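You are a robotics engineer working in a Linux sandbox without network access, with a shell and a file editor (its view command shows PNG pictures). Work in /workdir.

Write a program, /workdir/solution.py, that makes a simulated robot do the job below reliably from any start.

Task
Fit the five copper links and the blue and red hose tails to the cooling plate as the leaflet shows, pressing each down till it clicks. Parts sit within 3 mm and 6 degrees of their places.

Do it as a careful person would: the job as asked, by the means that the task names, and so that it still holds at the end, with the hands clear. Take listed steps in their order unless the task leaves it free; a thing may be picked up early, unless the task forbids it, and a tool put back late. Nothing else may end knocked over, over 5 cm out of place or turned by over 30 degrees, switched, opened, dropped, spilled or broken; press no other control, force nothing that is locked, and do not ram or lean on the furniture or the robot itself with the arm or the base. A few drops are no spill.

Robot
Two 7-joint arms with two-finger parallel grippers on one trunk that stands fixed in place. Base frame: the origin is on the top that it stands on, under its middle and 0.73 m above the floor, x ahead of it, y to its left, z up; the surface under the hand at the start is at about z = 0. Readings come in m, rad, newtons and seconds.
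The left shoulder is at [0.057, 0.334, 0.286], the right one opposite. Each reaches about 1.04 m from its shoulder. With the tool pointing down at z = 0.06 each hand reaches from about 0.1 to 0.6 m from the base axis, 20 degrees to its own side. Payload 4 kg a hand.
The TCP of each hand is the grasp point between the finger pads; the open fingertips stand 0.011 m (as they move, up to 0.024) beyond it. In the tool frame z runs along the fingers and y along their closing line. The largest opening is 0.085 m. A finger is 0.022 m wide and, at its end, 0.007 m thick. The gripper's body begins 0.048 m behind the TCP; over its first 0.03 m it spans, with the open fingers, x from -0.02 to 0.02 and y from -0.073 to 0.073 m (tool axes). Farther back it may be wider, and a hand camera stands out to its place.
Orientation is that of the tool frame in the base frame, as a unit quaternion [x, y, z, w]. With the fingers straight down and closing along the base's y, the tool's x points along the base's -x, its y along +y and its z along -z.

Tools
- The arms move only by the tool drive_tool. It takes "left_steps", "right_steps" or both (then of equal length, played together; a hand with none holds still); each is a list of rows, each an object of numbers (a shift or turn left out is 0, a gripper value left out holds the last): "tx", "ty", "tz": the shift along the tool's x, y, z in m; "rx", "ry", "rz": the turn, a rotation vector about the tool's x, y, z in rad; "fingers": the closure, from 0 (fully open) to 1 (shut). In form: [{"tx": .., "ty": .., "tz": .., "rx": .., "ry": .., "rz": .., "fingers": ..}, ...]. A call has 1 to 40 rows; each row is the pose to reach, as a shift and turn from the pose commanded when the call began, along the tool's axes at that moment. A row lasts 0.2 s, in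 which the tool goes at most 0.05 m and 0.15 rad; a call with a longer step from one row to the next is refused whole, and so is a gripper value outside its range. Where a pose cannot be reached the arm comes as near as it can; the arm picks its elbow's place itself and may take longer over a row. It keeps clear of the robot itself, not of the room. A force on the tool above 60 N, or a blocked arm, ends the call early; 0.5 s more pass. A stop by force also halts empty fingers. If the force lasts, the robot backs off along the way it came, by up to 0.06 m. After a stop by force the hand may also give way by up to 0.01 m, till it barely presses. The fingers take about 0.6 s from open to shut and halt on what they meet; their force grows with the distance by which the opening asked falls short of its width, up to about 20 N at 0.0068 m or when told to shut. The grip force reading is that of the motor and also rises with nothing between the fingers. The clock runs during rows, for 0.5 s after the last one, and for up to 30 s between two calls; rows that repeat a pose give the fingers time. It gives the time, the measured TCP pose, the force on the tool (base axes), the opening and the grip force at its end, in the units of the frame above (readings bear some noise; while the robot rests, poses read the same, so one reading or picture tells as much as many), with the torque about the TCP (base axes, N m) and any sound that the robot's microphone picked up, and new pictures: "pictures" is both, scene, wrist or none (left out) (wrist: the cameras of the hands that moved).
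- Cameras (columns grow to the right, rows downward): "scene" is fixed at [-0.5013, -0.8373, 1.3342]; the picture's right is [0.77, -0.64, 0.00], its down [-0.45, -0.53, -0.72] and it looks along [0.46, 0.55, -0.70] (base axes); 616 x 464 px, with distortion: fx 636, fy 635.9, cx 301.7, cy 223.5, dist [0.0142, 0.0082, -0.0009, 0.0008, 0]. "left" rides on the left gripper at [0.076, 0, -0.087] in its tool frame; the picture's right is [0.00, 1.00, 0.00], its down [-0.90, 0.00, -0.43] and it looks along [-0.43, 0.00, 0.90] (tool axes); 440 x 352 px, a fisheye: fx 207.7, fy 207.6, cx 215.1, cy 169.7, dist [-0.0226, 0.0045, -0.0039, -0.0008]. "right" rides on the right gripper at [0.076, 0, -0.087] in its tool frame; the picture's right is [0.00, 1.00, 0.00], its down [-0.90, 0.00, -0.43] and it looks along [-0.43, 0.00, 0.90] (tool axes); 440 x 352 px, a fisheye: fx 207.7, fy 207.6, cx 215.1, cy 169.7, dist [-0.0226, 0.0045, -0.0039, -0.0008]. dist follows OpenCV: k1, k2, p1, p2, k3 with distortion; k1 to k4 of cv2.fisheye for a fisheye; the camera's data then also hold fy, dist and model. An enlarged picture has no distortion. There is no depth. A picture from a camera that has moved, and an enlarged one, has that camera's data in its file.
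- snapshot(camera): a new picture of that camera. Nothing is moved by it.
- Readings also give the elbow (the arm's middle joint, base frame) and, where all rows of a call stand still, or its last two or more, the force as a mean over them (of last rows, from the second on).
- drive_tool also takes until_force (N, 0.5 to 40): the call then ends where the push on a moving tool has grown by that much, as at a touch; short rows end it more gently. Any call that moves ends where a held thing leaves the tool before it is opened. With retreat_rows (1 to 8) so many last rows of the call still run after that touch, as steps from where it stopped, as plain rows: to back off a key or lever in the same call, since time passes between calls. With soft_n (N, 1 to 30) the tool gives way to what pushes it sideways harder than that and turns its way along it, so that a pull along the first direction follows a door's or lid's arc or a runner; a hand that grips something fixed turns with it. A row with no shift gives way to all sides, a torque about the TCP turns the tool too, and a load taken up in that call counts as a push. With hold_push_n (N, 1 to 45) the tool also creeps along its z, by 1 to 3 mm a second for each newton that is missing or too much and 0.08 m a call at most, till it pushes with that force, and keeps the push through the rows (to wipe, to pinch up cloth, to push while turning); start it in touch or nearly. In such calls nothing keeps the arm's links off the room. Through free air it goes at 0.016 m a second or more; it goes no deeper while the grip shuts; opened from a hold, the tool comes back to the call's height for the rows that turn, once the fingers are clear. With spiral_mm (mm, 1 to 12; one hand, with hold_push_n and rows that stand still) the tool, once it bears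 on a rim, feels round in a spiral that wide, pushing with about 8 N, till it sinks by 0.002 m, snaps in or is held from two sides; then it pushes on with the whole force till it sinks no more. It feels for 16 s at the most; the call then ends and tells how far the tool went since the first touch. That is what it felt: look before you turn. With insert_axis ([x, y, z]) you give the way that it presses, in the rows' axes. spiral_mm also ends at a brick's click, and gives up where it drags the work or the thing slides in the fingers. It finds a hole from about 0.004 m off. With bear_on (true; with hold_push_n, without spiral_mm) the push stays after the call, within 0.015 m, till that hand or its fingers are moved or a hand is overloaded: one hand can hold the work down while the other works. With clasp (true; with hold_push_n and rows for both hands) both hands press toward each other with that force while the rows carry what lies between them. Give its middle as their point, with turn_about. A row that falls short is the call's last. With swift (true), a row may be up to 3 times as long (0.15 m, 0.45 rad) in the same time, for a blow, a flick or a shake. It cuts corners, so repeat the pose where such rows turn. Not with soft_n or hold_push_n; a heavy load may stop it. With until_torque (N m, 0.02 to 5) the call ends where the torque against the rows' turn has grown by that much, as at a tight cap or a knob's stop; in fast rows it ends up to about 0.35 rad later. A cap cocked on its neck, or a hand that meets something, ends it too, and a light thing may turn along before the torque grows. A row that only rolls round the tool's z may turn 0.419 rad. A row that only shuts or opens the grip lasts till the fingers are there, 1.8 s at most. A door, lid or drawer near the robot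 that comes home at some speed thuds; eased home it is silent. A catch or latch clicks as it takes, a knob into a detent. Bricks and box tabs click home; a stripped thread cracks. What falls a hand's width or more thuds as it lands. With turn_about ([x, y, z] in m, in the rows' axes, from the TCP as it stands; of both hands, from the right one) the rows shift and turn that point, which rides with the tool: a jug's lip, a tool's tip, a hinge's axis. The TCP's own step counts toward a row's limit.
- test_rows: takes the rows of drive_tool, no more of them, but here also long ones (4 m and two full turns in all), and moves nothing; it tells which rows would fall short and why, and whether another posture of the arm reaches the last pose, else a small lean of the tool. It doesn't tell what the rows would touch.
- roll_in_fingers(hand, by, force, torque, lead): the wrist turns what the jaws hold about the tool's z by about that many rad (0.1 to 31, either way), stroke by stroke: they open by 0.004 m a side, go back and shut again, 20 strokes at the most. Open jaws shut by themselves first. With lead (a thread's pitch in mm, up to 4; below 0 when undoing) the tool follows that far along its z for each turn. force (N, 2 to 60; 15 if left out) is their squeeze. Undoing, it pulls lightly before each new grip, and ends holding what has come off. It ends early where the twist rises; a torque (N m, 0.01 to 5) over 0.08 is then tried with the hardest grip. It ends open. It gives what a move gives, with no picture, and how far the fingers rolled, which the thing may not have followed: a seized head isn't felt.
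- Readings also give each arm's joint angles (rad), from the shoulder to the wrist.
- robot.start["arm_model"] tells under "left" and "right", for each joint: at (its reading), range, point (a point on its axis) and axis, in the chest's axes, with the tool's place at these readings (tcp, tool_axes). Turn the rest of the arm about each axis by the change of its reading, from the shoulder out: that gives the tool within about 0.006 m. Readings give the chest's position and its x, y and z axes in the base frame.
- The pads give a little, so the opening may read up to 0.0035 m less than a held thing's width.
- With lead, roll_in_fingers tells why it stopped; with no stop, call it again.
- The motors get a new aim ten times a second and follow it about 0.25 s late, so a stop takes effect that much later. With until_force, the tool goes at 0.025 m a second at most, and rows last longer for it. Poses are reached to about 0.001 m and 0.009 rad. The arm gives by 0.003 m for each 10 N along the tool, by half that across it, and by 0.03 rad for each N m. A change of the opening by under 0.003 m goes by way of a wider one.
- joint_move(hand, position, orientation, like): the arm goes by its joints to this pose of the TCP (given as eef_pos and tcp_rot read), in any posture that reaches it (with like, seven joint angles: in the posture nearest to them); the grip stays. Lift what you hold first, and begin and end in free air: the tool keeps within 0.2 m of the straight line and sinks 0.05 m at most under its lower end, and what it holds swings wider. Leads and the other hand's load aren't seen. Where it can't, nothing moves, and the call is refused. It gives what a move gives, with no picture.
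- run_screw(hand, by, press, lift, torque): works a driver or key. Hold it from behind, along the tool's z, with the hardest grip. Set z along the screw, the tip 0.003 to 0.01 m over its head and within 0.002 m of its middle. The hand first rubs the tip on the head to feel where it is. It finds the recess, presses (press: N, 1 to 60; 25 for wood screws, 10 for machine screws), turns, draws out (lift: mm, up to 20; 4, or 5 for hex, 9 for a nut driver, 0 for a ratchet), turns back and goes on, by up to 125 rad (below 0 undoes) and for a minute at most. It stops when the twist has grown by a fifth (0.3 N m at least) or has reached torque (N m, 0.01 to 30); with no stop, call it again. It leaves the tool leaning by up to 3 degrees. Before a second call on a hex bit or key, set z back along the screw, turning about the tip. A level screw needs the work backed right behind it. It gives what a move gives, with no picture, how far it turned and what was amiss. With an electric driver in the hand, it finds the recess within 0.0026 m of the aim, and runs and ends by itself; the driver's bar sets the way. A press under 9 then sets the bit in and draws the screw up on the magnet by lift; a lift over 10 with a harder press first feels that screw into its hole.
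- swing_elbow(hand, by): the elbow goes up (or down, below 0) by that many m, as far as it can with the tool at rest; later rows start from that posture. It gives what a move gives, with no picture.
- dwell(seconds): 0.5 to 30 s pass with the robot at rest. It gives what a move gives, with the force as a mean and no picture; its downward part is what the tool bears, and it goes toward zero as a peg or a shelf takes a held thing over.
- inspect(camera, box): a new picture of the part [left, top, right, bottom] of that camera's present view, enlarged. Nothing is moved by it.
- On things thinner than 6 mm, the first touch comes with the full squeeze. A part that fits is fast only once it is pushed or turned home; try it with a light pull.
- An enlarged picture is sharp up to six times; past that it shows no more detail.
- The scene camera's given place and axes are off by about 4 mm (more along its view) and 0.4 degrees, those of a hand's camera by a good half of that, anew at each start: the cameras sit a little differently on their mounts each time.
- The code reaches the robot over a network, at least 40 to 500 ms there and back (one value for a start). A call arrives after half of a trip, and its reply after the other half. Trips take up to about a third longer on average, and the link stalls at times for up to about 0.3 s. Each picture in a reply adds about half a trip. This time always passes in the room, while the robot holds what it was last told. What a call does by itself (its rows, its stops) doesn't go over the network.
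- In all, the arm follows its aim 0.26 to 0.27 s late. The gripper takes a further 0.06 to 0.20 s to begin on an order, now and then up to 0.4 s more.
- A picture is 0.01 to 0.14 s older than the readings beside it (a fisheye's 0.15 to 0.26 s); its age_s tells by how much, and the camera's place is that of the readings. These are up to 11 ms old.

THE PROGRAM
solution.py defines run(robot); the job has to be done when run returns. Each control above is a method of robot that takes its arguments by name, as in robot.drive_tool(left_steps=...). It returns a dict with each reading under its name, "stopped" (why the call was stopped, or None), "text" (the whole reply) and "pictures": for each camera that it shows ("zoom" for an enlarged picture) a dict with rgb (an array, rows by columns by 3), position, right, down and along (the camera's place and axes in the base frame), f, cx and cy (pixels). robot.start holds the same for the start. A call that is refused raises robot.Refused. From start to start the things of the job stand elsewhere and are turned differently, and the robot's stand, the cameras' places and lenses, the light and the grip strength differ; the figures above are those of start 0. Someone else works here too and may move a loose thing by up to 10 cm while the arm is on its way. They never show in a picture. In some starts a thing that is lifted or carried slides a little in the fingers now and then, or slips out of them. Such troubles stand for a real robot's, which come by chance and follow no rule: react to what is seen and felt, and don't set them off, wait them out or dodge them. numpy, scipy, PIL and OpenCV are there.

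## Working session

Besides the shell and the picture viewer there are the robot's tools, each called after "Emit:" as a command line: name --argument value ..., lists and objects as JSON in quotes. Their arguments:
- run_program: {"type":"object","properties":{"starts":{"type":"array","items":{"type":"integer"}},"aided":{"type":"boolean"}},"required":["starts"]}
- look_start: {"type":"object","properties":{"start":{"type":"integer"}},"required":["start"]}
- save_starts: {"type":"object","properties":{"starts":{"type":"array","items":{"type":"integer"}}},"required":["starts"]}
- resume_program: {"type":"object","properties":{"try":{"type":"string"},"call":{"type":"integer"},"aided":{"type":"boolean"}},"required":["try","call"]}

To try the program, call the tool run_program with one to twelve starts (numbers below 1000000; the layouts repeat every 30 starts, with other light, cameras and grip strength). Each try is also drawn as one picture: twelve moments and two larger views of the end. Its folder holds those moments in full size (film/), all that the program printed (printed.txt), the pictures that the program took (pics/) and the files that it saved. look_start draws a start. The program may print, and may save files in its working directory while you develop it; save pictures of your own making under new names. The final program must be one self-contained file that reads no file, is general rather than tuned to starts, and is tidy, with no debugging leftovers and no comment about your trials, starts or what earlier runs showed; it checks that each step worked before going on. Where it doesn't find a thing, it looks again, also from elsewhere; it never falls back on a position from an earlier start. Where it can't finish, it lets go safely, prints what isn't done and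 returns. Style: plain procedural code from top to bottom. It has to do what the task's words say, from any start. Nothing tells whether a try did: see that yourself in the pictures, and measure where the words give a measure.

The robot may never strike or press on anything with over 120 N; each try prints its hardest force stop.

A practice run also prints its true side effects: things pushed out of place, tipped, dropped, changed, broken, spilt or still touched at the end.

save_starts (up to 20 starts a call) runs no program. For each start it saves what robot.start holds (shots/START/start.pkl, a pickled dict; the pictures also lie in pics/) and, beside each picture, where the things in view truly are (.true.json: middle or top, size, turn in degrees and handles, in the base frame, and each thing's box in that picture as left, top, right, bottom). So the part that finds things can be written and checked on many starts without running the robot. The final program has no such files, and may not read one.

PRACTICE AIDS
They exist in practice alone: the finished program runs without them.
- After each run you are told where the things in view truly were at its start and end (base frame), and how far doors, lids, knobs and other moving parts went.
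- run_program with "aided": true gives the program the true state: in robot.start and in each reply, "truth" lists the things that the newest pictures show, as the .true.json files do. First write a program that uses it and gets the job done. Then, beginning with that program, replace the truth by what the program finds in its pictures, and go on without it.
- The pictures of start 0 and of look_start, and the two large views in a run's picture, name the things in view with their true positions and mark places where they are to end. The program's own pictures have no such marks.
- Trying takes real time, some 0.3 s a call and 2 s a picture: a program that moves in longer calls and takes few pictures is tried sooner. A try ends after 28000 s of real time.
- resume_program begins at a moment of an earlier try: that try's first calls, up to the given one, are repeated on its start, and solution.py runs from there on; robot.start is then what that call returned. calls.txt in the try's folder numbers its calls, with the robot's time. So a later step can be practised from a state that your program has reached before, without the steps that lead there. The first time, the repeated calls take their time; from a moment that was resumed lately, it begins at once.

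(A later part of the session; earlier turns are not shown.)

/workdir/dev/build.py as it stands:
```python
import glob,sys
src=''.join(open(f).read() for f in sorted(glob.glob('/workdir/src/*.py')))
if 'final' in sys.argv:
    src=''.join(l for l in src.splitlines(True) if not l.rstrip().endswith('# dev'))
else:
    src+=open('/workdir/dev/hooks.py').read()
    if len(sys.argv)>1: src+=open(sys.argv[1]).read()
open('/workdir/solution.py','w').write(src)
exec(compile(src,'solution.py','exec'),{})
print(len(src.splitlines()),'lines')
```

```bash
cd /workdir; python3 dev/sum.py 'runs/022*'; grep -n 'stopped\|block' runs/022*/log.txt | grep -v 'changed by as much\|sank and bears\|held thing left' | cut -c1-420; N=$(grep -n 'stopped\|block' runs/022_start130/log.txt | grep -v 'changed by as much\|sank and bears\|held thing left' | head -1 | cut -d: -f1); sed -n "$((N-14)),$((N+8))p" runs/022_start130/log.txt | cut -c1-190
```

```text
022_start130  S 56:l!lost S 94:l!lost S 136:l+ 157:l+ 178:b!lost S 218:b+ 238:r+ 258:l+ 276:l+ 297:l+
022_start131  SO 65:l+ 83:l+ 103:b+ 125:r+ 145:l+ 164:l+ 184:l+
022_start132  S 55:l+ 72:l+ 93:b+ 114:r+ 135:l+ 153:l+ 174:l+
022_start133  S 56:l+ 73:l+ 92:b+ 113:r+ 132:l+ 153:l+ 173:l+
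022_start134  S 55:l+ 72:l+ 93:b+ 114:r+ 134:l+ 153:l+ 174:lT98-lie_ 193:lT98-stand!lost S 233:lT97-stand_ 256:l+
022_start135  S 54:l+ 71:l+ 89:b+ 108:r+ 128:l+ 147:l+ 167:lT99-lie_ 186:lT98-stand_ 212:l+
022_start136  S 53:l+ 70:l+ 90:bT92-lie_ 109:bT92-standc7_ 132:b+ 154:r+ 174:l+ 193:l+ 213:l+
022_start137  S 55:l+ 75:l+ 94:b+ 115:r+ 135:l+ 155:l+ 176:lT97-liec8_ 199:lT103-lie_ 221:lT101-lie_ 243:lT98-stand_ 265:l+
022_start138  S 55:l+ 73:l+ 92:b+ 113:r+ 132:l+ 151:l+ 170:lT98-liec7_ 189:lT98-standc6?_ 209:l+
022_start139  S 51:l+ 69:l+ 89:b+ 109:r+ 129:l+ 148:l+ 169:lc9+
022_start141  S 55:l+ 72:l+ 93:b+ 115:r+ 134:l+ 155:l+ 178:l+
022_start142  S 56:l+ 74:l+ 93:b+ 114:r+ 133:l+ 152:l+ 171:l+
runs/022_start130/log.txt:46:  ! 64 t160 drive l n10  p[365.2, 295.8, 95.3] w0.0 F[-0.5, 1.0, 1.2] J[-0.0, 0.4, -0.1, 2.3, 0.1, 0.5, -0.1]  stopped in row 6 (left hand): the force on the tool passed its limit at 60 N (the readings are from after the stop); the commanded pose is now the mea
  . 48 t121 drive l n6  p[303.1, 4.5, 248.7] w0.0848 F[0.4, -0.5, 1.0] J[1.0, 0.3, 0.1, 1.7, -0.1, 1.1, -2.3]  
  . 50 t125 drive l n16  p[303.1, 5.0, 209.3] w0.0848 F[0.1, 0.0, 0.5] J[0.9, 0.3, -0.1, 1.8, 0.0, 1.0, -1.0]  
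  . 52 t129 drive l n17  p[302.6, 4.8, 203.3] w0.0848 F[0.1, -0.1, 0.1] J[0.6, 0.4, -0.4, 1.8, 0.2, 1.0, 0.5]  
  . 54 t134 joint l n0  p[372.8, 375.2, 260.1] w0.0848 F[-0.1, 0.2, 0.2] J[-0.9, 0.3, -0.3, 1.9, -0.4, 1.3, 0.7]  
  . 55 t136 dwell r n0  p[372.6, -365.6, 260.0] w0.0853 F[0.2, 0.6, 0.4] J[-0.9, 0.3, -0.4, 1.9, -0.4, 1.3, 0.7]  
SURVEY 56 t136 l[181,295,35]T13m0.96 l[407,33,41]T0m0.97 l[239,-249,42]T0m0.98 l[366,296,41]T0m0.95 l[364,-326,42]T0m0.98 b[177,-1,30]T10m0.93 r[405,-228,42]T0m0.91 NOT
PLAN 56 t136 link [366.0, 296.0, 41.0] T0 left seat [347.0, 51.0, 54.0] cost 0.4 slant 0 lean 0 tw -0.0/-0.8 w9/29
  . 57 t148 joint l n0  p[366.0, 295.9, 209.9] w0.0848 F[0.4, -0.9, 0.1] J[-0.1, 0.1, -0.2, 2.1, 0.0, 0.9, -0.0]  
  . 58 test l 'every row is in reach'
  . 59 t151 drive l n8  p[366.0, 294.7, 129.3] w0.0288 F[-0.7, -0.2, -0.1] J[-0.0, 0.3, -0.2, 2.2, 0.1, 0.7, -0.1]  
 before 60 link [0.95] shift [-0.7, -0.3, -0.3] turn [-0.1, 0.9, 0.1] | vs true [-0.3, 0.6, -1.8] yaw -0.3 tilt 0.9/0
  . 61 t154 drive l n6  p[366.5, 295.7, 119.3] w0.0288 F[-0.6, 0.4, 0.5] J[-0.0, 0.3, -0.2, 2.2, 0.1, 0.6, -0.1]  
  . 62 t157 drive l n12 {'until_force': 5} p[364.9, 295.4, 68.3] w0.0288 F[0.5, -0.2, 0.5] J[0.0, 0.4, -0.1, 2.3, 0.1, 0.4, -0.1]  
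  . 63 t158 drive l n3  p[365.0, 295.4, 68.5] w0.0097 F[-0.1, 0.1, 0.2] J[0.0, 0.4, -0.1, 2.3, 0.1, 0.4, -0.1]  
  ! 64 t160 drive l n10  p[365.2, 295.8, 95.3] w0.0 F[-0.5, 1.0, 1.2] J[-0.0, 0.4, -0.1, 2.3, 0.1, 0.5, -0.1]  stopped in row 6 (left hand): the force on the tool passed its limit at 60 N (t
lost
  . 65 t162 drive l n3  p[365.0, 295.8, 94.1] w0.0298 F[-0.3, -0.2, 0.9] J[-0.0, 0.4, -0.1, 2.3, 0.1, 0.5, -0.1]  
  . 66 t164 drive l n7  p[365.4, 296.3, 154.6] w0.0298 F[-1.2, 0.2, 0.2] J[-0.0, 0.2, -0.2, 2.2, 0.1, 0.7, -0.0]  
  . 67 t166 drive l n7  p[363.8, 295.9, 209.7] w0.0298 F[0.6, 0.1, 0.7] J[-0.1, 0.1, -0.2, 2.1, 0.0, 0.9, -0.0]  
  . 68 t169 joint l n0  p[328.9, 449.7, 230.2] w0.0298 F[-0.7, -0.1, 0.1] J[-0.4, 0.1, 0.0, 2.1, -0.0, 1.0, 0.9]  
  . 69 t171 drive l n6  p[329.2, 449.2, 229.5] w0.0852 F[0.4, 0.1, 1.3] J[-0.4, 0.1, 0.0, 2.1, -0.0, 1.0, 0.9]  
  . 71 t174 drive l n10  p[224.2, 342.1, 229.7] w0.0852 F[-0.4, 0.4, -0.4] J[-0.3, -0.3, -0.2, 2.3, -0.0, 1.1, 0.4]  
  . 73 t178 drive l n11  p[218.5, 128.2, 232.5] w0.0852 F[-0.7, -0.1, 0.0] J[-0.2, -0.0, -1.1, 2.1, -0.0, 1.0, -0.8]  
```

```bash
cd /workdir && python3 dev/build.py final && wc solution.py && diff solution.py solution_final_v7.py; ls runs | tail -5
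```

```text
1281 lines
 1281  8006 60954 solution.py
1255,1257c1255
<             if not holds(job, plan.hand):
<                 print(f"A part slipped out of the {plan.hand} hand; looking for it.")
<                 job.in_doubt = True
---
>             job.in_doubt |= not holds(job, plan.hand)
022_start137
022_start138
022_start139
022_start141
022_start142
```

```bash
cd /workdir && cp solution.py solution_final_v8.py
```

```text
(no output)
```

Emit:
run_program --starts '[220,221,222,223,224,225,226,227,228,229]' --aided false

```text
start 220: the program ran to its end; ended at 477 s after 197 calls; force stops 0; side effects: none; picture: runs/023_start220/film.png
truly, at the start (base frame, m): copper link middle [0.182, 0.294, 0.035], turned -159.0 degrees; copper link middle [0.407, 0.032, 0.042], turned 67.0 degrees; copper link middle [0.366, 0.295, 0.042], turned -8.0 degrees; copper link middle [0.364, -0.326, 0.042], turned -25.0 degrees; copper link middle [0.239, -0.249, 0.042], turned -27.0 degrees; blue hose tail middle [0.176, -0.002, 0.026], turned 79.0 degrees; red hose tail middle [0.404, -0.228, 0.038], turned 69.0 degrees; leaflet middle [0.63, -0.033, 0.133], turned -90.0 degrees; cooling plate middle [0.313, 0.005, 0.042], turned -90.0 degrees; cooling kit board middle [0.343, 0.005, 0.018], turned -90.0 degrees; orange polishing cloth middle [0.566, 0.451, 0.021]; blue t-shirt middle [0.605, -0.392, 0.044]
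truly, at the end (base frame, m): copper link middle [0.279, -0.087, 0.084], turned -90.0 degrees; copper link middle [0.279, 0.097, 0.084], turned 90.0 degrees; copper link middle [0.347, 0.051, 0.084], turned -90.0 degrees; copper link middle [0.347, -0.041, 0.084], turned 90.0 degrees; copper link middle [0.279, 0.005, 0.084], turned -90.0 degrees; blue hose tail middle [0.347, 0.12, 0.081], turned -145.0 degrees; red hose tail middle [0.347, -0.11, 0.081], turned 11.0 degrees; orange polishing cloth middle [0.566, 0.451, 0.021]; blue t-shirt middle [0.605, -0.392, 0.044]; cooling plate middle [0.313, 0.005, 0.042], turned -90.0 degrees; cooling kit board middle [0.343, 0.005, 0.018], turned -90.0 degrees
All seven parts are home.

start 221: the program ran to its end; ended at 623 s after 283 calls; force stops 0; side effects: none; picture: runs/023_start221/film.png
truly, at the start (base frame, m): copper link middle [0.236, 0.303, 0.042], turned -122.0 degrees; copper link middle [0.193, 0.192, 0.03], turned -79.0 degrees; copper link middle [0.197, 0.027, 0.037], turned -34.0 degrees; copper link middle [0.368, -0.182, 0.042], turned -175.0 degrees; copper link middle [0.41, 0.096, 0.042], turned 83.0 degrees; blue hose tail middle [0.396, -0.353, 0.038], turned 147.0 degrees; red hose tail middle [0.486, -0.249, 0.026], turned 2.0 degrees; leaflet middle [0.592, 0.026, 0.133], turned -91.0 degrees; cooling plate middle [0.313, 0.005, 0.042], turned -90.0 degrees; cooling kit board middle [0.343, 0.005, 0.018], turned -90.0 degrees; orange polishing cloth middle [0.566, 0.451, 0.021]; blue t-shirt middle [0.605, -0.392, 0.044]
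truly, at the end (base frame, m): copper link middle [0.279, 0.005, 0.084], turned -90.0 degrees; copper link middle [0.279, -0.087, 0.084], turned -90.0 degrees; copper link middle [0.347, -0.041, 0.084], turned -90.0 degrees; copper link middle [0.347, 0.051, 0.084], turned -90.0 degrees; copper link middle [0.279, 0.097, 0.084], turned 90.0 degrees; blue hose tail middle [0.347, 0.12, 0.081], turned 146.0 degrees; red hose tail middle [0.347, -0.11, 0.081], turned -58.0 degrees; orange polishing cloth middle [0.566, 0.451, 0.021]; blue t-shirt middle [0.605, -0.392, 0.044]; cooling plate middle [0.313, 0.005, 0.042], turned -90.0 degrees; leaflet middle [0.592, 0.026, 0.133], turned -91.0 degrees; cooling kit board middle [0.343, 0.005, 0.018], turned -90.0 degrees
A part slipped out of the right hand; looking for it.
A part slipped out of the right hand; looking for it.
All seven parts are home.

start 222: the program ran to its end; ended at 460 s after 206 calls; force stops 0; side effects: none; picture: runs/023_start222/film.png
truly, at the start (base frame, m): copper link middle [0.142, 0.224, 0.03], turned -67.0 degrees; copper link middle [0.114, 0.021, 0.03], turned -113.0 degrees; copper link middle [0.393, 0.228, 0.042], turned 101.0 degrees; copper link middle [0.177, -0.227, 0.042], turned 139.0 degrees; copper link middle [0.302, -0.349, 0.042], turned -5.0 degrees; blue hose tail middle [0.404, -0.219, 0.038], turned -30.0 degrees; red hose tail middle [0.167, -0.052, 0.038], turned -30.0 degrees; leaflet middle [0.581, 0.08, 0.133], turned -91.0 degrees; cooling plate middle [0.263, 0.005, 0.042], turned -90.0 degrees; cooling kit board middle [0.293, 0.005, 0.018], turned -90.0 degrees; blue t-shirt middle [0.555, -0.392, 0.044]; orange polishing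 cloth middle [0.516, 0.451, 0.021]
truly, at the end (base frame, m): copper link middle [0.229, 0.097, 0.084], turned -90.0 degrees; copper link middle [0.229, -0.087, 0.084], turned -90.0 degrees; copper link middle [0.297, 0.051, 0.084], turned 90.0 degrees; copper link middle [0.229, 0.005, 0.084], turned 90.0 degrees; copper link middle [0.297, -0.041, 0.084], turned 90.0 degrees; blue hose tail middle [0.297, 0.12, 0.081], turned -45.0 degrees; red hose tail middle [0.297, -0.11, 0.081], turned -107.0 degrees; orange polishing cloth middle [0.516, 0.451, 0.021]; blue t-shirt middle [0.555, -0.392, 0.044]; leaflet middle [0.581, 0.08, 0.133], turned -91.0 degrees; cooling plate middle [0.263, 0.005, 0.042], turned -90.0 degrees; cooling kit board middle [0.293, 0.005, 0.018], turned -90.0 degrees
All seven parts are home.

start 223: the program ran to its end; ended at 676 s after 308 calls; force stops 0; side effects: none; picture: runs/023_start223/film.png
truly, at the start (base frame, m): copper link middle [0.182, 0.245, 0.03], turned 121.0 degrees; copper link middle [0.182, 0.061, 0.03], turned -81.0 degrees; copper link middle [0.282, 0.24, 0.042], turned -50.0 degrees; copper link middle [0.191, -0.074, 0.03], turned 106.0 degrees; copper link middle [0.452, -0.338, 0.042], turned 104.0 degrees; blue hose tail middle [0.353, -0.189, 0.038], turned -34.0 degrees; red hose tail middle [0.313, -0.295, 0.038], turned 91.0 degrees; cooling plate middle [0.313, 0.005, 0.042], turned -90.0 degrees; leaflet middle [0.592, 0.023, 0.133], turned -89.0 degrees; cooling kit board middle [0.343, 0.005, 0.018], turned -90.0 degrees; blue t-shirt middle [0.605, -0.392, 0.044]; display kit board middle [0.543, -0.13, 0.768], turned -90.0 degrees
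truly, at the end (base frame, m): copper link middle [0.279, -0.087, 0.084], turned 90.0 degrees; copper link middle [0.347, 0.051, 0.084], turned -90.0 degrees; copper link middle [0.279, 0.005, 0.084], turned -90.0 degrees; copper link middle [0.347, -0.041, 0.084], turned 90.0 degrees; copper link middle [0.279, 0.097, 0.084], turned -90.0 degrees; blue hose tail middle [0.347, 0.12, 0.081], turned -114.0 degrees; red hose tail middle [0.347, -0.11, 0.081], turned 2.0 degrees; orange polishing cloth middle [0.566, 0.451, 0.021]; blue t-shirt middle [0.605, -0.392, 0.044]; cooling plate middle [0.313, 0.005, 0.042], turned -90.0 degrees; leaflet middle [0.592, 0.023, 0.133], turned -89.0 degrees; cooling kit board middle [0.343, 0.005, 0.018], turned -90.0 degrees
A part slipped out of the right hand; looking for it.
A part slipped out of the right hand; looking for it.
All seven parts are home.

start 224: the program ran to its end; ended at 546 s after 219 calls; force stops 0; side effects: none; picture: runs/023_start224/film.png
truly, at the start (base frame, m): copper link middle [0.475, 0.33, 0.037], turned 37.0 degrees; copper link middle [0.19, 0.241, 0.03], turned -124.0 degrees; copper link middle [0.45, -0.031, 0.042], turned -89.0 degrees; copper link middle [0.164, -0.061, 0.009], turned 114.0 degrees; copper link middle [0.178, -0.216, 0.03], turned 119.0 degrees; blue hose tail middle [0.268, -0.166, 0.038], turned -71.0 degrees; red hose tail middle [0.314, -0.203, 0.038], turned 160.0 degrees; leaflet middle [0.607, -0.019, 0.133], turned -93.0 degrees; cooling kit board middle [0.343, 0.055, 0.018], turned -90.0 degrees; cooling plate middle [0.313, 0.055, 0.042], turned -90.0 degrees; blue t-shirt middle [0.605, -0.342, 0.044]; orange polishing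 cloth middle [0.566, 0.501, 0.021]
truly, at the end (base frame, m): copper link middle [0.28, 0.059, 0.084], turned -89.0 degrees; copper link middle [0.279, 0.151, 0.084], turned -89.0 degrees; copper link middle [0.347, 0.106, 0.084], turned -89.0 degrees; copper link middle [0.281, -0.033, 0.084], turned -89.0 degrees; copper link middle [0.349, 0.014, 0.084], turned 91.0 degrees; blue hose tail middle [0.347, 0.175, 0.081], turned -57.0 degrees; red hose tail middle [0.349, -0.055, 0.081], turned 71.0 degrees; orange polishing cloth middle [0.566, 0.501, 0.021]; blue t-shirt middle [0.605, -0.342, 0.044]; leaflet middle [0.607, -0.019, 0.133], turned -93.0 degrees; cooling plate middle [0.314, 0.059, 0.042], turned -89.0 degrees; cooling kit board middle [0.343, 0.055, 0.018], turned -90.0 degrees
All seven parts are home.

start 225: the program ran to its end; ended at 538 s after 245 calls; force stops 0; side effects: none; picture: runs/023_start225/film.png
truly, at the start (base frame, m): copper link middle [0.17, 0.035, 0.03], turned -41.0 degrees; copper link middle [0.435, 0.222, 0.042], turned 119.0 degrees; copper link middle [0.227, 0.313, 0.042], turned -103.0 degrees; copper link middle [0.215, -0.202, 0.037], turned -32.0 degrees; copper link middle [0.159, -0.159, 0.009], turned 125.0 degrees; blue hose tail middle [0.41, 0.066, 0.038], turned 93.0 degrees; red hose tail middle [0.283, -0.332, 0.038], turned 125.0 degrees; leaflet middle [0.611, -0.023, 0.133], turned -96.0 degrees; cooling plate middle [0.313, 0.005, 0.042], turned -90.0 degrees; cooling kit board middle [0.343, 0.005, 0.018], turned -90.0 degrees; blue t-shirt middle [0.605, -0.392, 0.044]; orange polishing cloth middle [0.566, 0.451, 0.021]
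truly, at the end (base frame, m): copper link middle [0.347, -0.041, 0.084], turned -90.0 degrees; copper link middle [0.347, 0.051, 0.084], turned 90.0 degrees; copper link middle [0.279, 0.005, 0.084], turned -90.0 degrees; copper link middle [0.279, 0.097, 0.084], turned -90.0 degrees; copper link middle [0.279, -0.087, 0.084], turned 90.0 degrees; blue hose tail middle [0.347, 0.12, 0.081], turned 170.0 degrees; red hose tail middle [0.347, -0.11, 0.081], turned 78.0 degrees; orange polishing cloth middle [0.566, 0.451, 0.021]; blue t-shirt middle [0.605, -0.392, 0.044]; cooling plate middle [0.313, 0.005, 0.042], turned -90.0 degrees; cooling kit board middle [0.343, 0.005, 0.018], turned -90.0 degrees; leaflet middle [0.611, -0.023, 0.133], turned -96.0 degrees
All seven parts are home.

start 226: the program ran to its end; ended at 671 s after 277 calls; force stops 0; side effects: none; picture: runs/023_start226/film.png
truly, at the start (base frame, m): copper link middle [0.177, 0.309, 0.042], turned 54.0 degrees; copper link middle [0.282, 0.332, 0.042], turned 61.0 degrees; copper link middle [0.116, 0.23, 0.03], turned 112.0 degrees; copper link middle [0.379, -0.115, 0.042], turned -112.0 degrees; copper link middle [0.118, -0.106, 0.03], turned -1.0 degrees; blue hose tail middle [0.118, 0.031, 0.009], turned 101.0 degrees; red hose tail middle [0.333, -0.284, 0.038], turned 40.0 degrees; leaflet middle [0.574, 0.065, 0.133], turned -88.0 degrees; blue t-shirt middle [0.555, -0.342, 0.044]; cooling plate middle [0.263, 0.055, 0.042], turned -90.0 degrees; cooling kit board middle [0.293, 0.055, 0.018], turned -90.0 degrees; orange polishing cloth middle [0.516, 0.501, 0.021]; display lip middle [0.368, 0.195, 0.781], turned -90.0 degrees; display lip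 middle [0.414, 0.195, 0.781], turned -90.0 degrees; display lip middle [0.46, 0.195, 0.781], turned -90.0 degrees; display kit board middle [0.493, -0.08, 0.768], turned -90.0 degrees
truly, at the end (base frame, m): copper link middle [0.229, -0.037, 0.084], turned 90.0 degrees; copper link middle [0.229, 0.147, 0.084], turned 90.0 degrees; copper link middle [0.229, 0.055, 0.084], turned 90.0 degrees; copper link middle [0.297, 0.101, 0.084], turned -90.0 degrees; copper link middle [0.297, 0.009, 0.084], turned 90.0 degrees; blue hose tail middle [0.297, 0.17, 0.081], turned 61.0 degrees; red hose tail middle [0.297, -0.06, 0.081], turned -38.0 degrees; orange polishing cloth middle [0.516, 0.501, 0.021]; blue t-shirt middle [0.555, -0.342, 0.044]; cooling plate middle [0.263, 0.055, 0.042], turned -90.0 degrees; cooling kit board middle [0.293, 0.055, 0.018], turned -90.0 degrees
A part slipped out of the right hand; looking for it.
All seven parts are home.

start 227: the program ran to its end; ended at 657 s after 274 calls; force stops 0; side effects: none; picture: runs/023_start227/film.png
truly, at the start (base frame, m): copper link middle [0.108, 0.183, 0.009], turned 118.0 degrees; copper link middle [0.139, -0.091, 0.03], turned -59.0 degrees; copper link middle [0.133, 0.038, 0.03], turned 133.0 degrees; copper link middle [0.238, -0.325, 0.042], turned -171.0 degrees; copper link middle [0.264, -0.254, 0.042], turned 53.0 degrees; blue hose tail middle [0.135, -0.177, 0.026], turned -8.0 degrees; red hose tail middle [0.376, -0.261, 0.038], turned -147.0 degrees; leaflet middle [0.568, 0.093, 0.133], turned -91.0 degrees; cooling kit board middle [0.293, -0.045, 0.018], turned -90.0 degrees; cooling plate middle [0.263, -0.045, 0.042], turned -90.0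 degrees; orange polishing cloth middle [0.516, 0.401, 0.021]; blue t-shirt middle [0.555, -0.442, 0.044]
truly, at the end (base frame, m): copper link middle [0.229, -0.137, 0.084], turned -90.0 degrees; copper link middle [0.297, 0.001, 0.084], turned -90.0 degrees; copper link middle [0.229, 0.047, 0.084], turned 90.0 degrees; copper link middle [0.229, -0.045, 0.084], turned -90.0 degrees; copper link middle [0.297, -0.091, 0.084], turned 90.0 degrees; blue hose tail middle [0.297, 0.07, 0.081], turned -10.0 degrees; red hose tail middle [0.297, -0.16, 0.081], turned 138.0 degrees; orange polishing cloth middle [0.516, 0.401, 0.021]; blue t-shirt middle [0.555, -0.442, 0.044]; leaflet middle [0.568, 0.093, 0.133], turned -91.0 degrees; cooling plate middle [0.263, -0.045, 0.042], turned -90.0 degrees; cooling kit board middle [0.293, -0.045, 0.018], turned -90.0 degrees
A part slipped out of the right hand; looking for it.
All seven parts are home.

start 228: the program ran to its end; ended at 577 s after 259 calls; force stops 0; side effects: none; picture: runs/023_start228/film.png
truly, at the start (base frame, m): copper link middle [0.146, 0.068, 0.03], turned -86.0 degrees; copper link middle [0.378, 0.068, 0.042], turned -158.0 degrees; copper link middle [0.112, 0.175, 0.009], turned 74.0 degrees; copper link middle [0.383, -0.32, 0.042], turned 28.0 degrees; copper link middle [0.16, -0.072, 0.037], turned -112.0 degrees; blue hose tail middle [0.394, -0.185, 0.038], turned -77.0 degrees; red hose tail middle [0.357, 0.0, 0.038], turned 179.0 degrees; leaflet middle [0.555, -0.05, 0.133], turned -93.0 degrees; orange polishing cloth middle [0.516, 0.451, 0.021]; cooling plate middle [0.263, 0.005, 0.042], turned -90.0 degrees; cooling kit board middle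 [0.293, 0.005, 0.018], turned -90.0 degrees; blue t-shirt middle [0.555, -0.392, 0.044]
truly, at the end (base frame, m): copper link middle [0.229, 0.097, 0.084], turned -90.0 degrees; copper link middle [0.297, -0.041, 0.084], turned -90.0 degrees; copper link middle [0.229, -0.087, 0.084], turned -91.0 degrees; copper link middle [0.297, 0.051, 0.084], turned 90.0 degrees; copper link middle [0.229, 0.005, 0.084], turned -90.0 degrees; blue hose tail middle [0.297, 0.12, 0.081], turned -108.0 degrees; red hose tail middle [0.297, -0.11, 0.081], turned 119.0 degrees; orange polishing cloth middle [0.516, 0.451, 0.021]; blue t-shirt middle [0.555, -0.392, 0.044]; leaflet middle [0.555, -0.05, 0.133], turned -93.0 degrees; cooling plate middle [0.263, 0.005, 0.042], turned -90.0 degrees; cooling kit board middle [0.293, 0.005, 0.018], turned -90.0 degrees
All seven parts are home.

start 229: the program ran to its end; ended at 490 s after 204 calls; force stops 0; side effects: none; picture: runs/023_start229/film.png
truly, at the start (base frame, m): copper link middle [0.206, 0.245, 0.037], turned 124.0 degrees; copper link middle [0.191, 0.333, 0.037], turned 21.0 degrees; copper link middle [0.374, 0.294, 0.042], turned 105.0 degrees; copper link middle [0.239, -0.235, 0.042], turned -43.0 degrees; copper link middle [0.3, -0.145, 0.042], turned 77.0 degrees; blue hose tail middle [0.198, 0.106, 0.026], turned 143.0 degrees; red hose tail middle [0.375, -0.295, 0.038], turned 93.0 degrees; leaflet middle [0.604, 0.122, 0.133], turned -90.0 degrees; orange polishing cloth middle [0.566, 0.501, 0.021]; cooling plate middle [0.313, 0.055, 0.042], turned -90.0 degrees; blue t-shirt middle [0.605, -0.342, 0.044]; cooling kit board middle [0.343, 0.055, 0.018], turned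 -90.0 degrees; display kit board middle [0.543, -0.08, 0.768], turned -90.0 degrees
truly, at the end (base frame, m): copper link middle [0.279, 0.055, 0.084], turned 90.0 degrees; copper link middle [0.279, -0.037, 0.084], turned 90.0 degrees; copper link middle [0.347, 0.009, 0.084], turned 90.0 degrees; copper link middle [0.279, 0.147, 0.084], turned -90.0 degrees; copper link middle [0.347, 0.101, 0.084], turned 90.0 degrees; blue hose tail middle [0.347, 0.17, 0.081], turned -111.0 degrees; red hose tail middle [0.347, -0.06, 0.081], turned 34.0 degrees; orange polishing cloth middle [0.566, 0.501, 0.021]; blue t-shirt middle [0.605, -0.342, 0.044]; leaflet middle [0.604, 0.122, 0.133], turned -90.0 degrees; cooling plate middle [0.313, 0.055, 0.042], turned -90.0 degrees; cooling kit board middle [0.343, 0.055, 0.018], turned -90.0 degrees
All seven parts are home.
```

View /workdir/runs/023_start224/film.png

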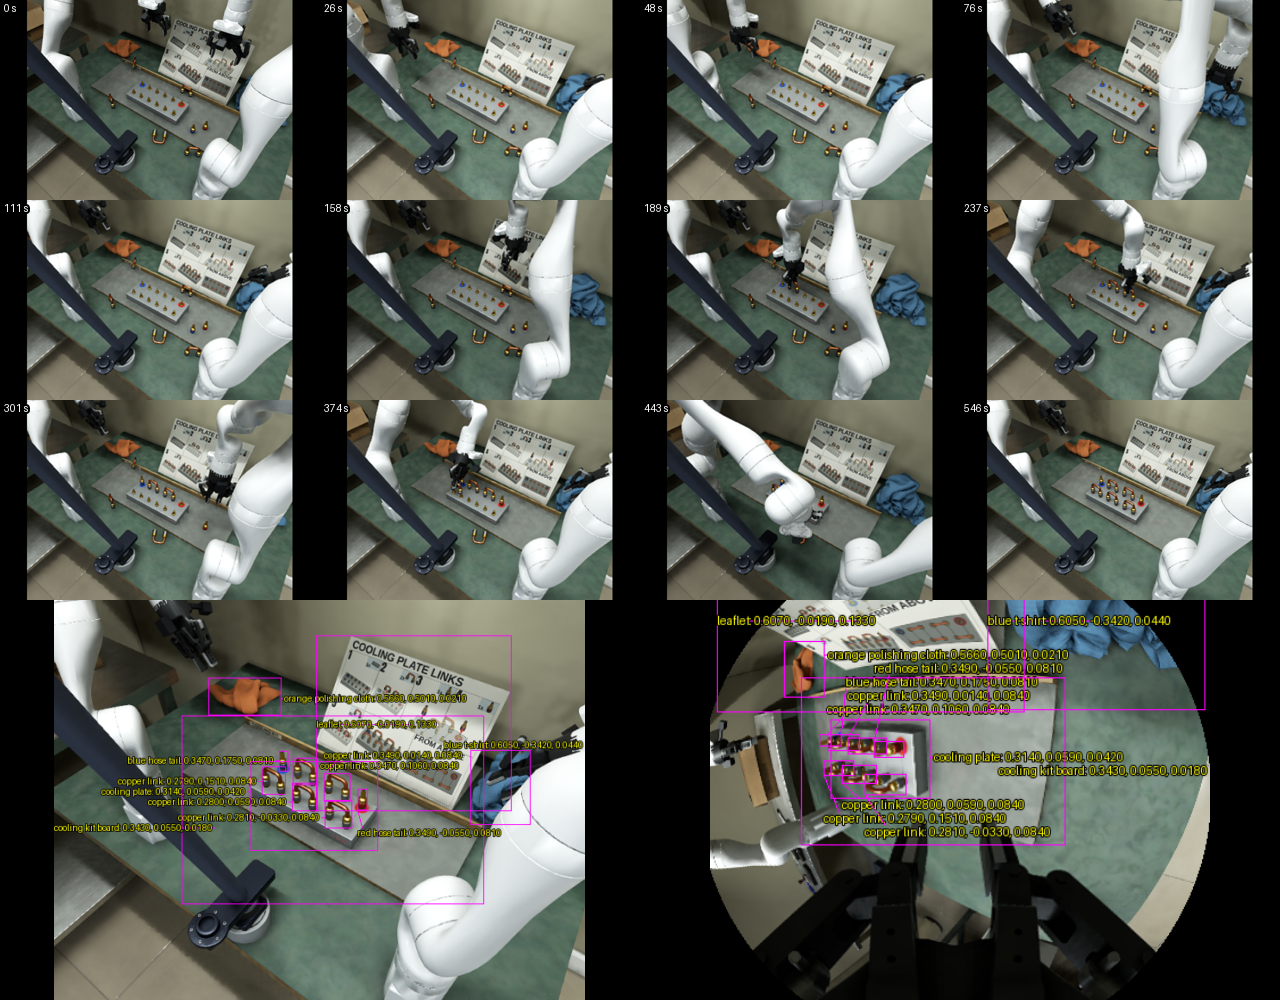

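```bash
cd /workdir; ls runs/023_start224; head -c 1500 runs/023_start224/calls.txt; echo; wc runs/023_start224/calls.txt; cat runs/023_start224/printed.txt
```

```text
calls.txt
film
film.png
pics
printed.txt
solution.py
1 3.2 s drive_tool
2 6.5 s joint_move
3 13.3 s joint_move
4 20.2 s joint_move
5 22.2 s drive_tool
6 22.5 s snapshot
7 25.6 s drive_tool
8 26.0 s snapshot
9 30.0 s drive_tool
10 30.3 s snapshot
11 33.5 s drive_tool
12 33.9 s snapshot
13 37.1 s drive_tool
14 37.5 s snapshot
15 40.5 s drive_tool
16 40.8 s snapshot
17 43.6 s drive_tool
18 48.1 s joint_move
19 52.7 s joint_move
20 55.0 s joint_move
21 57.1 s drive_tool
22 57.5 s snapshot
23 60.5 s drive_tool
24 60.8 s snapshot
25 64.9 s drive_tool
26 65.2 s snapshot
27 68.5 s drive_tool
28 68.9 s snapshot
29 72.2 s drive_tool
30 72.5 s snapshot
31 75.4 s drive_tool
32 75.8 s snapshot
33 78.6 s joint_move
34 81.3 s drive_tool
35 85.9 s joint_move
36 94.0 s joint_move
37 96.1 s drive_tool
38 96.5 s inspect
39 100.7 s drive_tool
40 101.2 s inspect
41 105.6 s drive_tool
42 106.0 s inspect
43 111.2 s joint_move
44 112.7 s dwell
45 113.0 s inspect
46 122.8 s joint_move
47 124.8 s drive_tool
48 125.2 s inspect
49 129.4 s drive_tool
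50 129.8 s inspect
51 134.2 s drive_tool
52 134.6 s inspect
53 139.5 s joint_move
54 140.9 s dwell
55 141.3 s inspect
56 157.6 s joint_move
57 158.1 s test_rows
58 160.6 s drive_tool
59 161.0 s inspect
60 163.6 s drive_tool
61 166.7 s drive_tool
62 168.5 s drive_tool
63 171.5 s drive_tool
64 173.9 s drive_tool
65 174.2 s inspect
66 174.7 s inspect
67 177.8 s drive_tool
68 179.9 s drive_tool
69 185.4 s drive_tool
70 187.1 s drive_tool
71 188.8 s drive_tool
72 191.0 s drive_tool
73 194.2 s drive_tool
74 200.8 s 
 219  876 4751 runs/023_start224/calls.txt
All seven parts are home.
```

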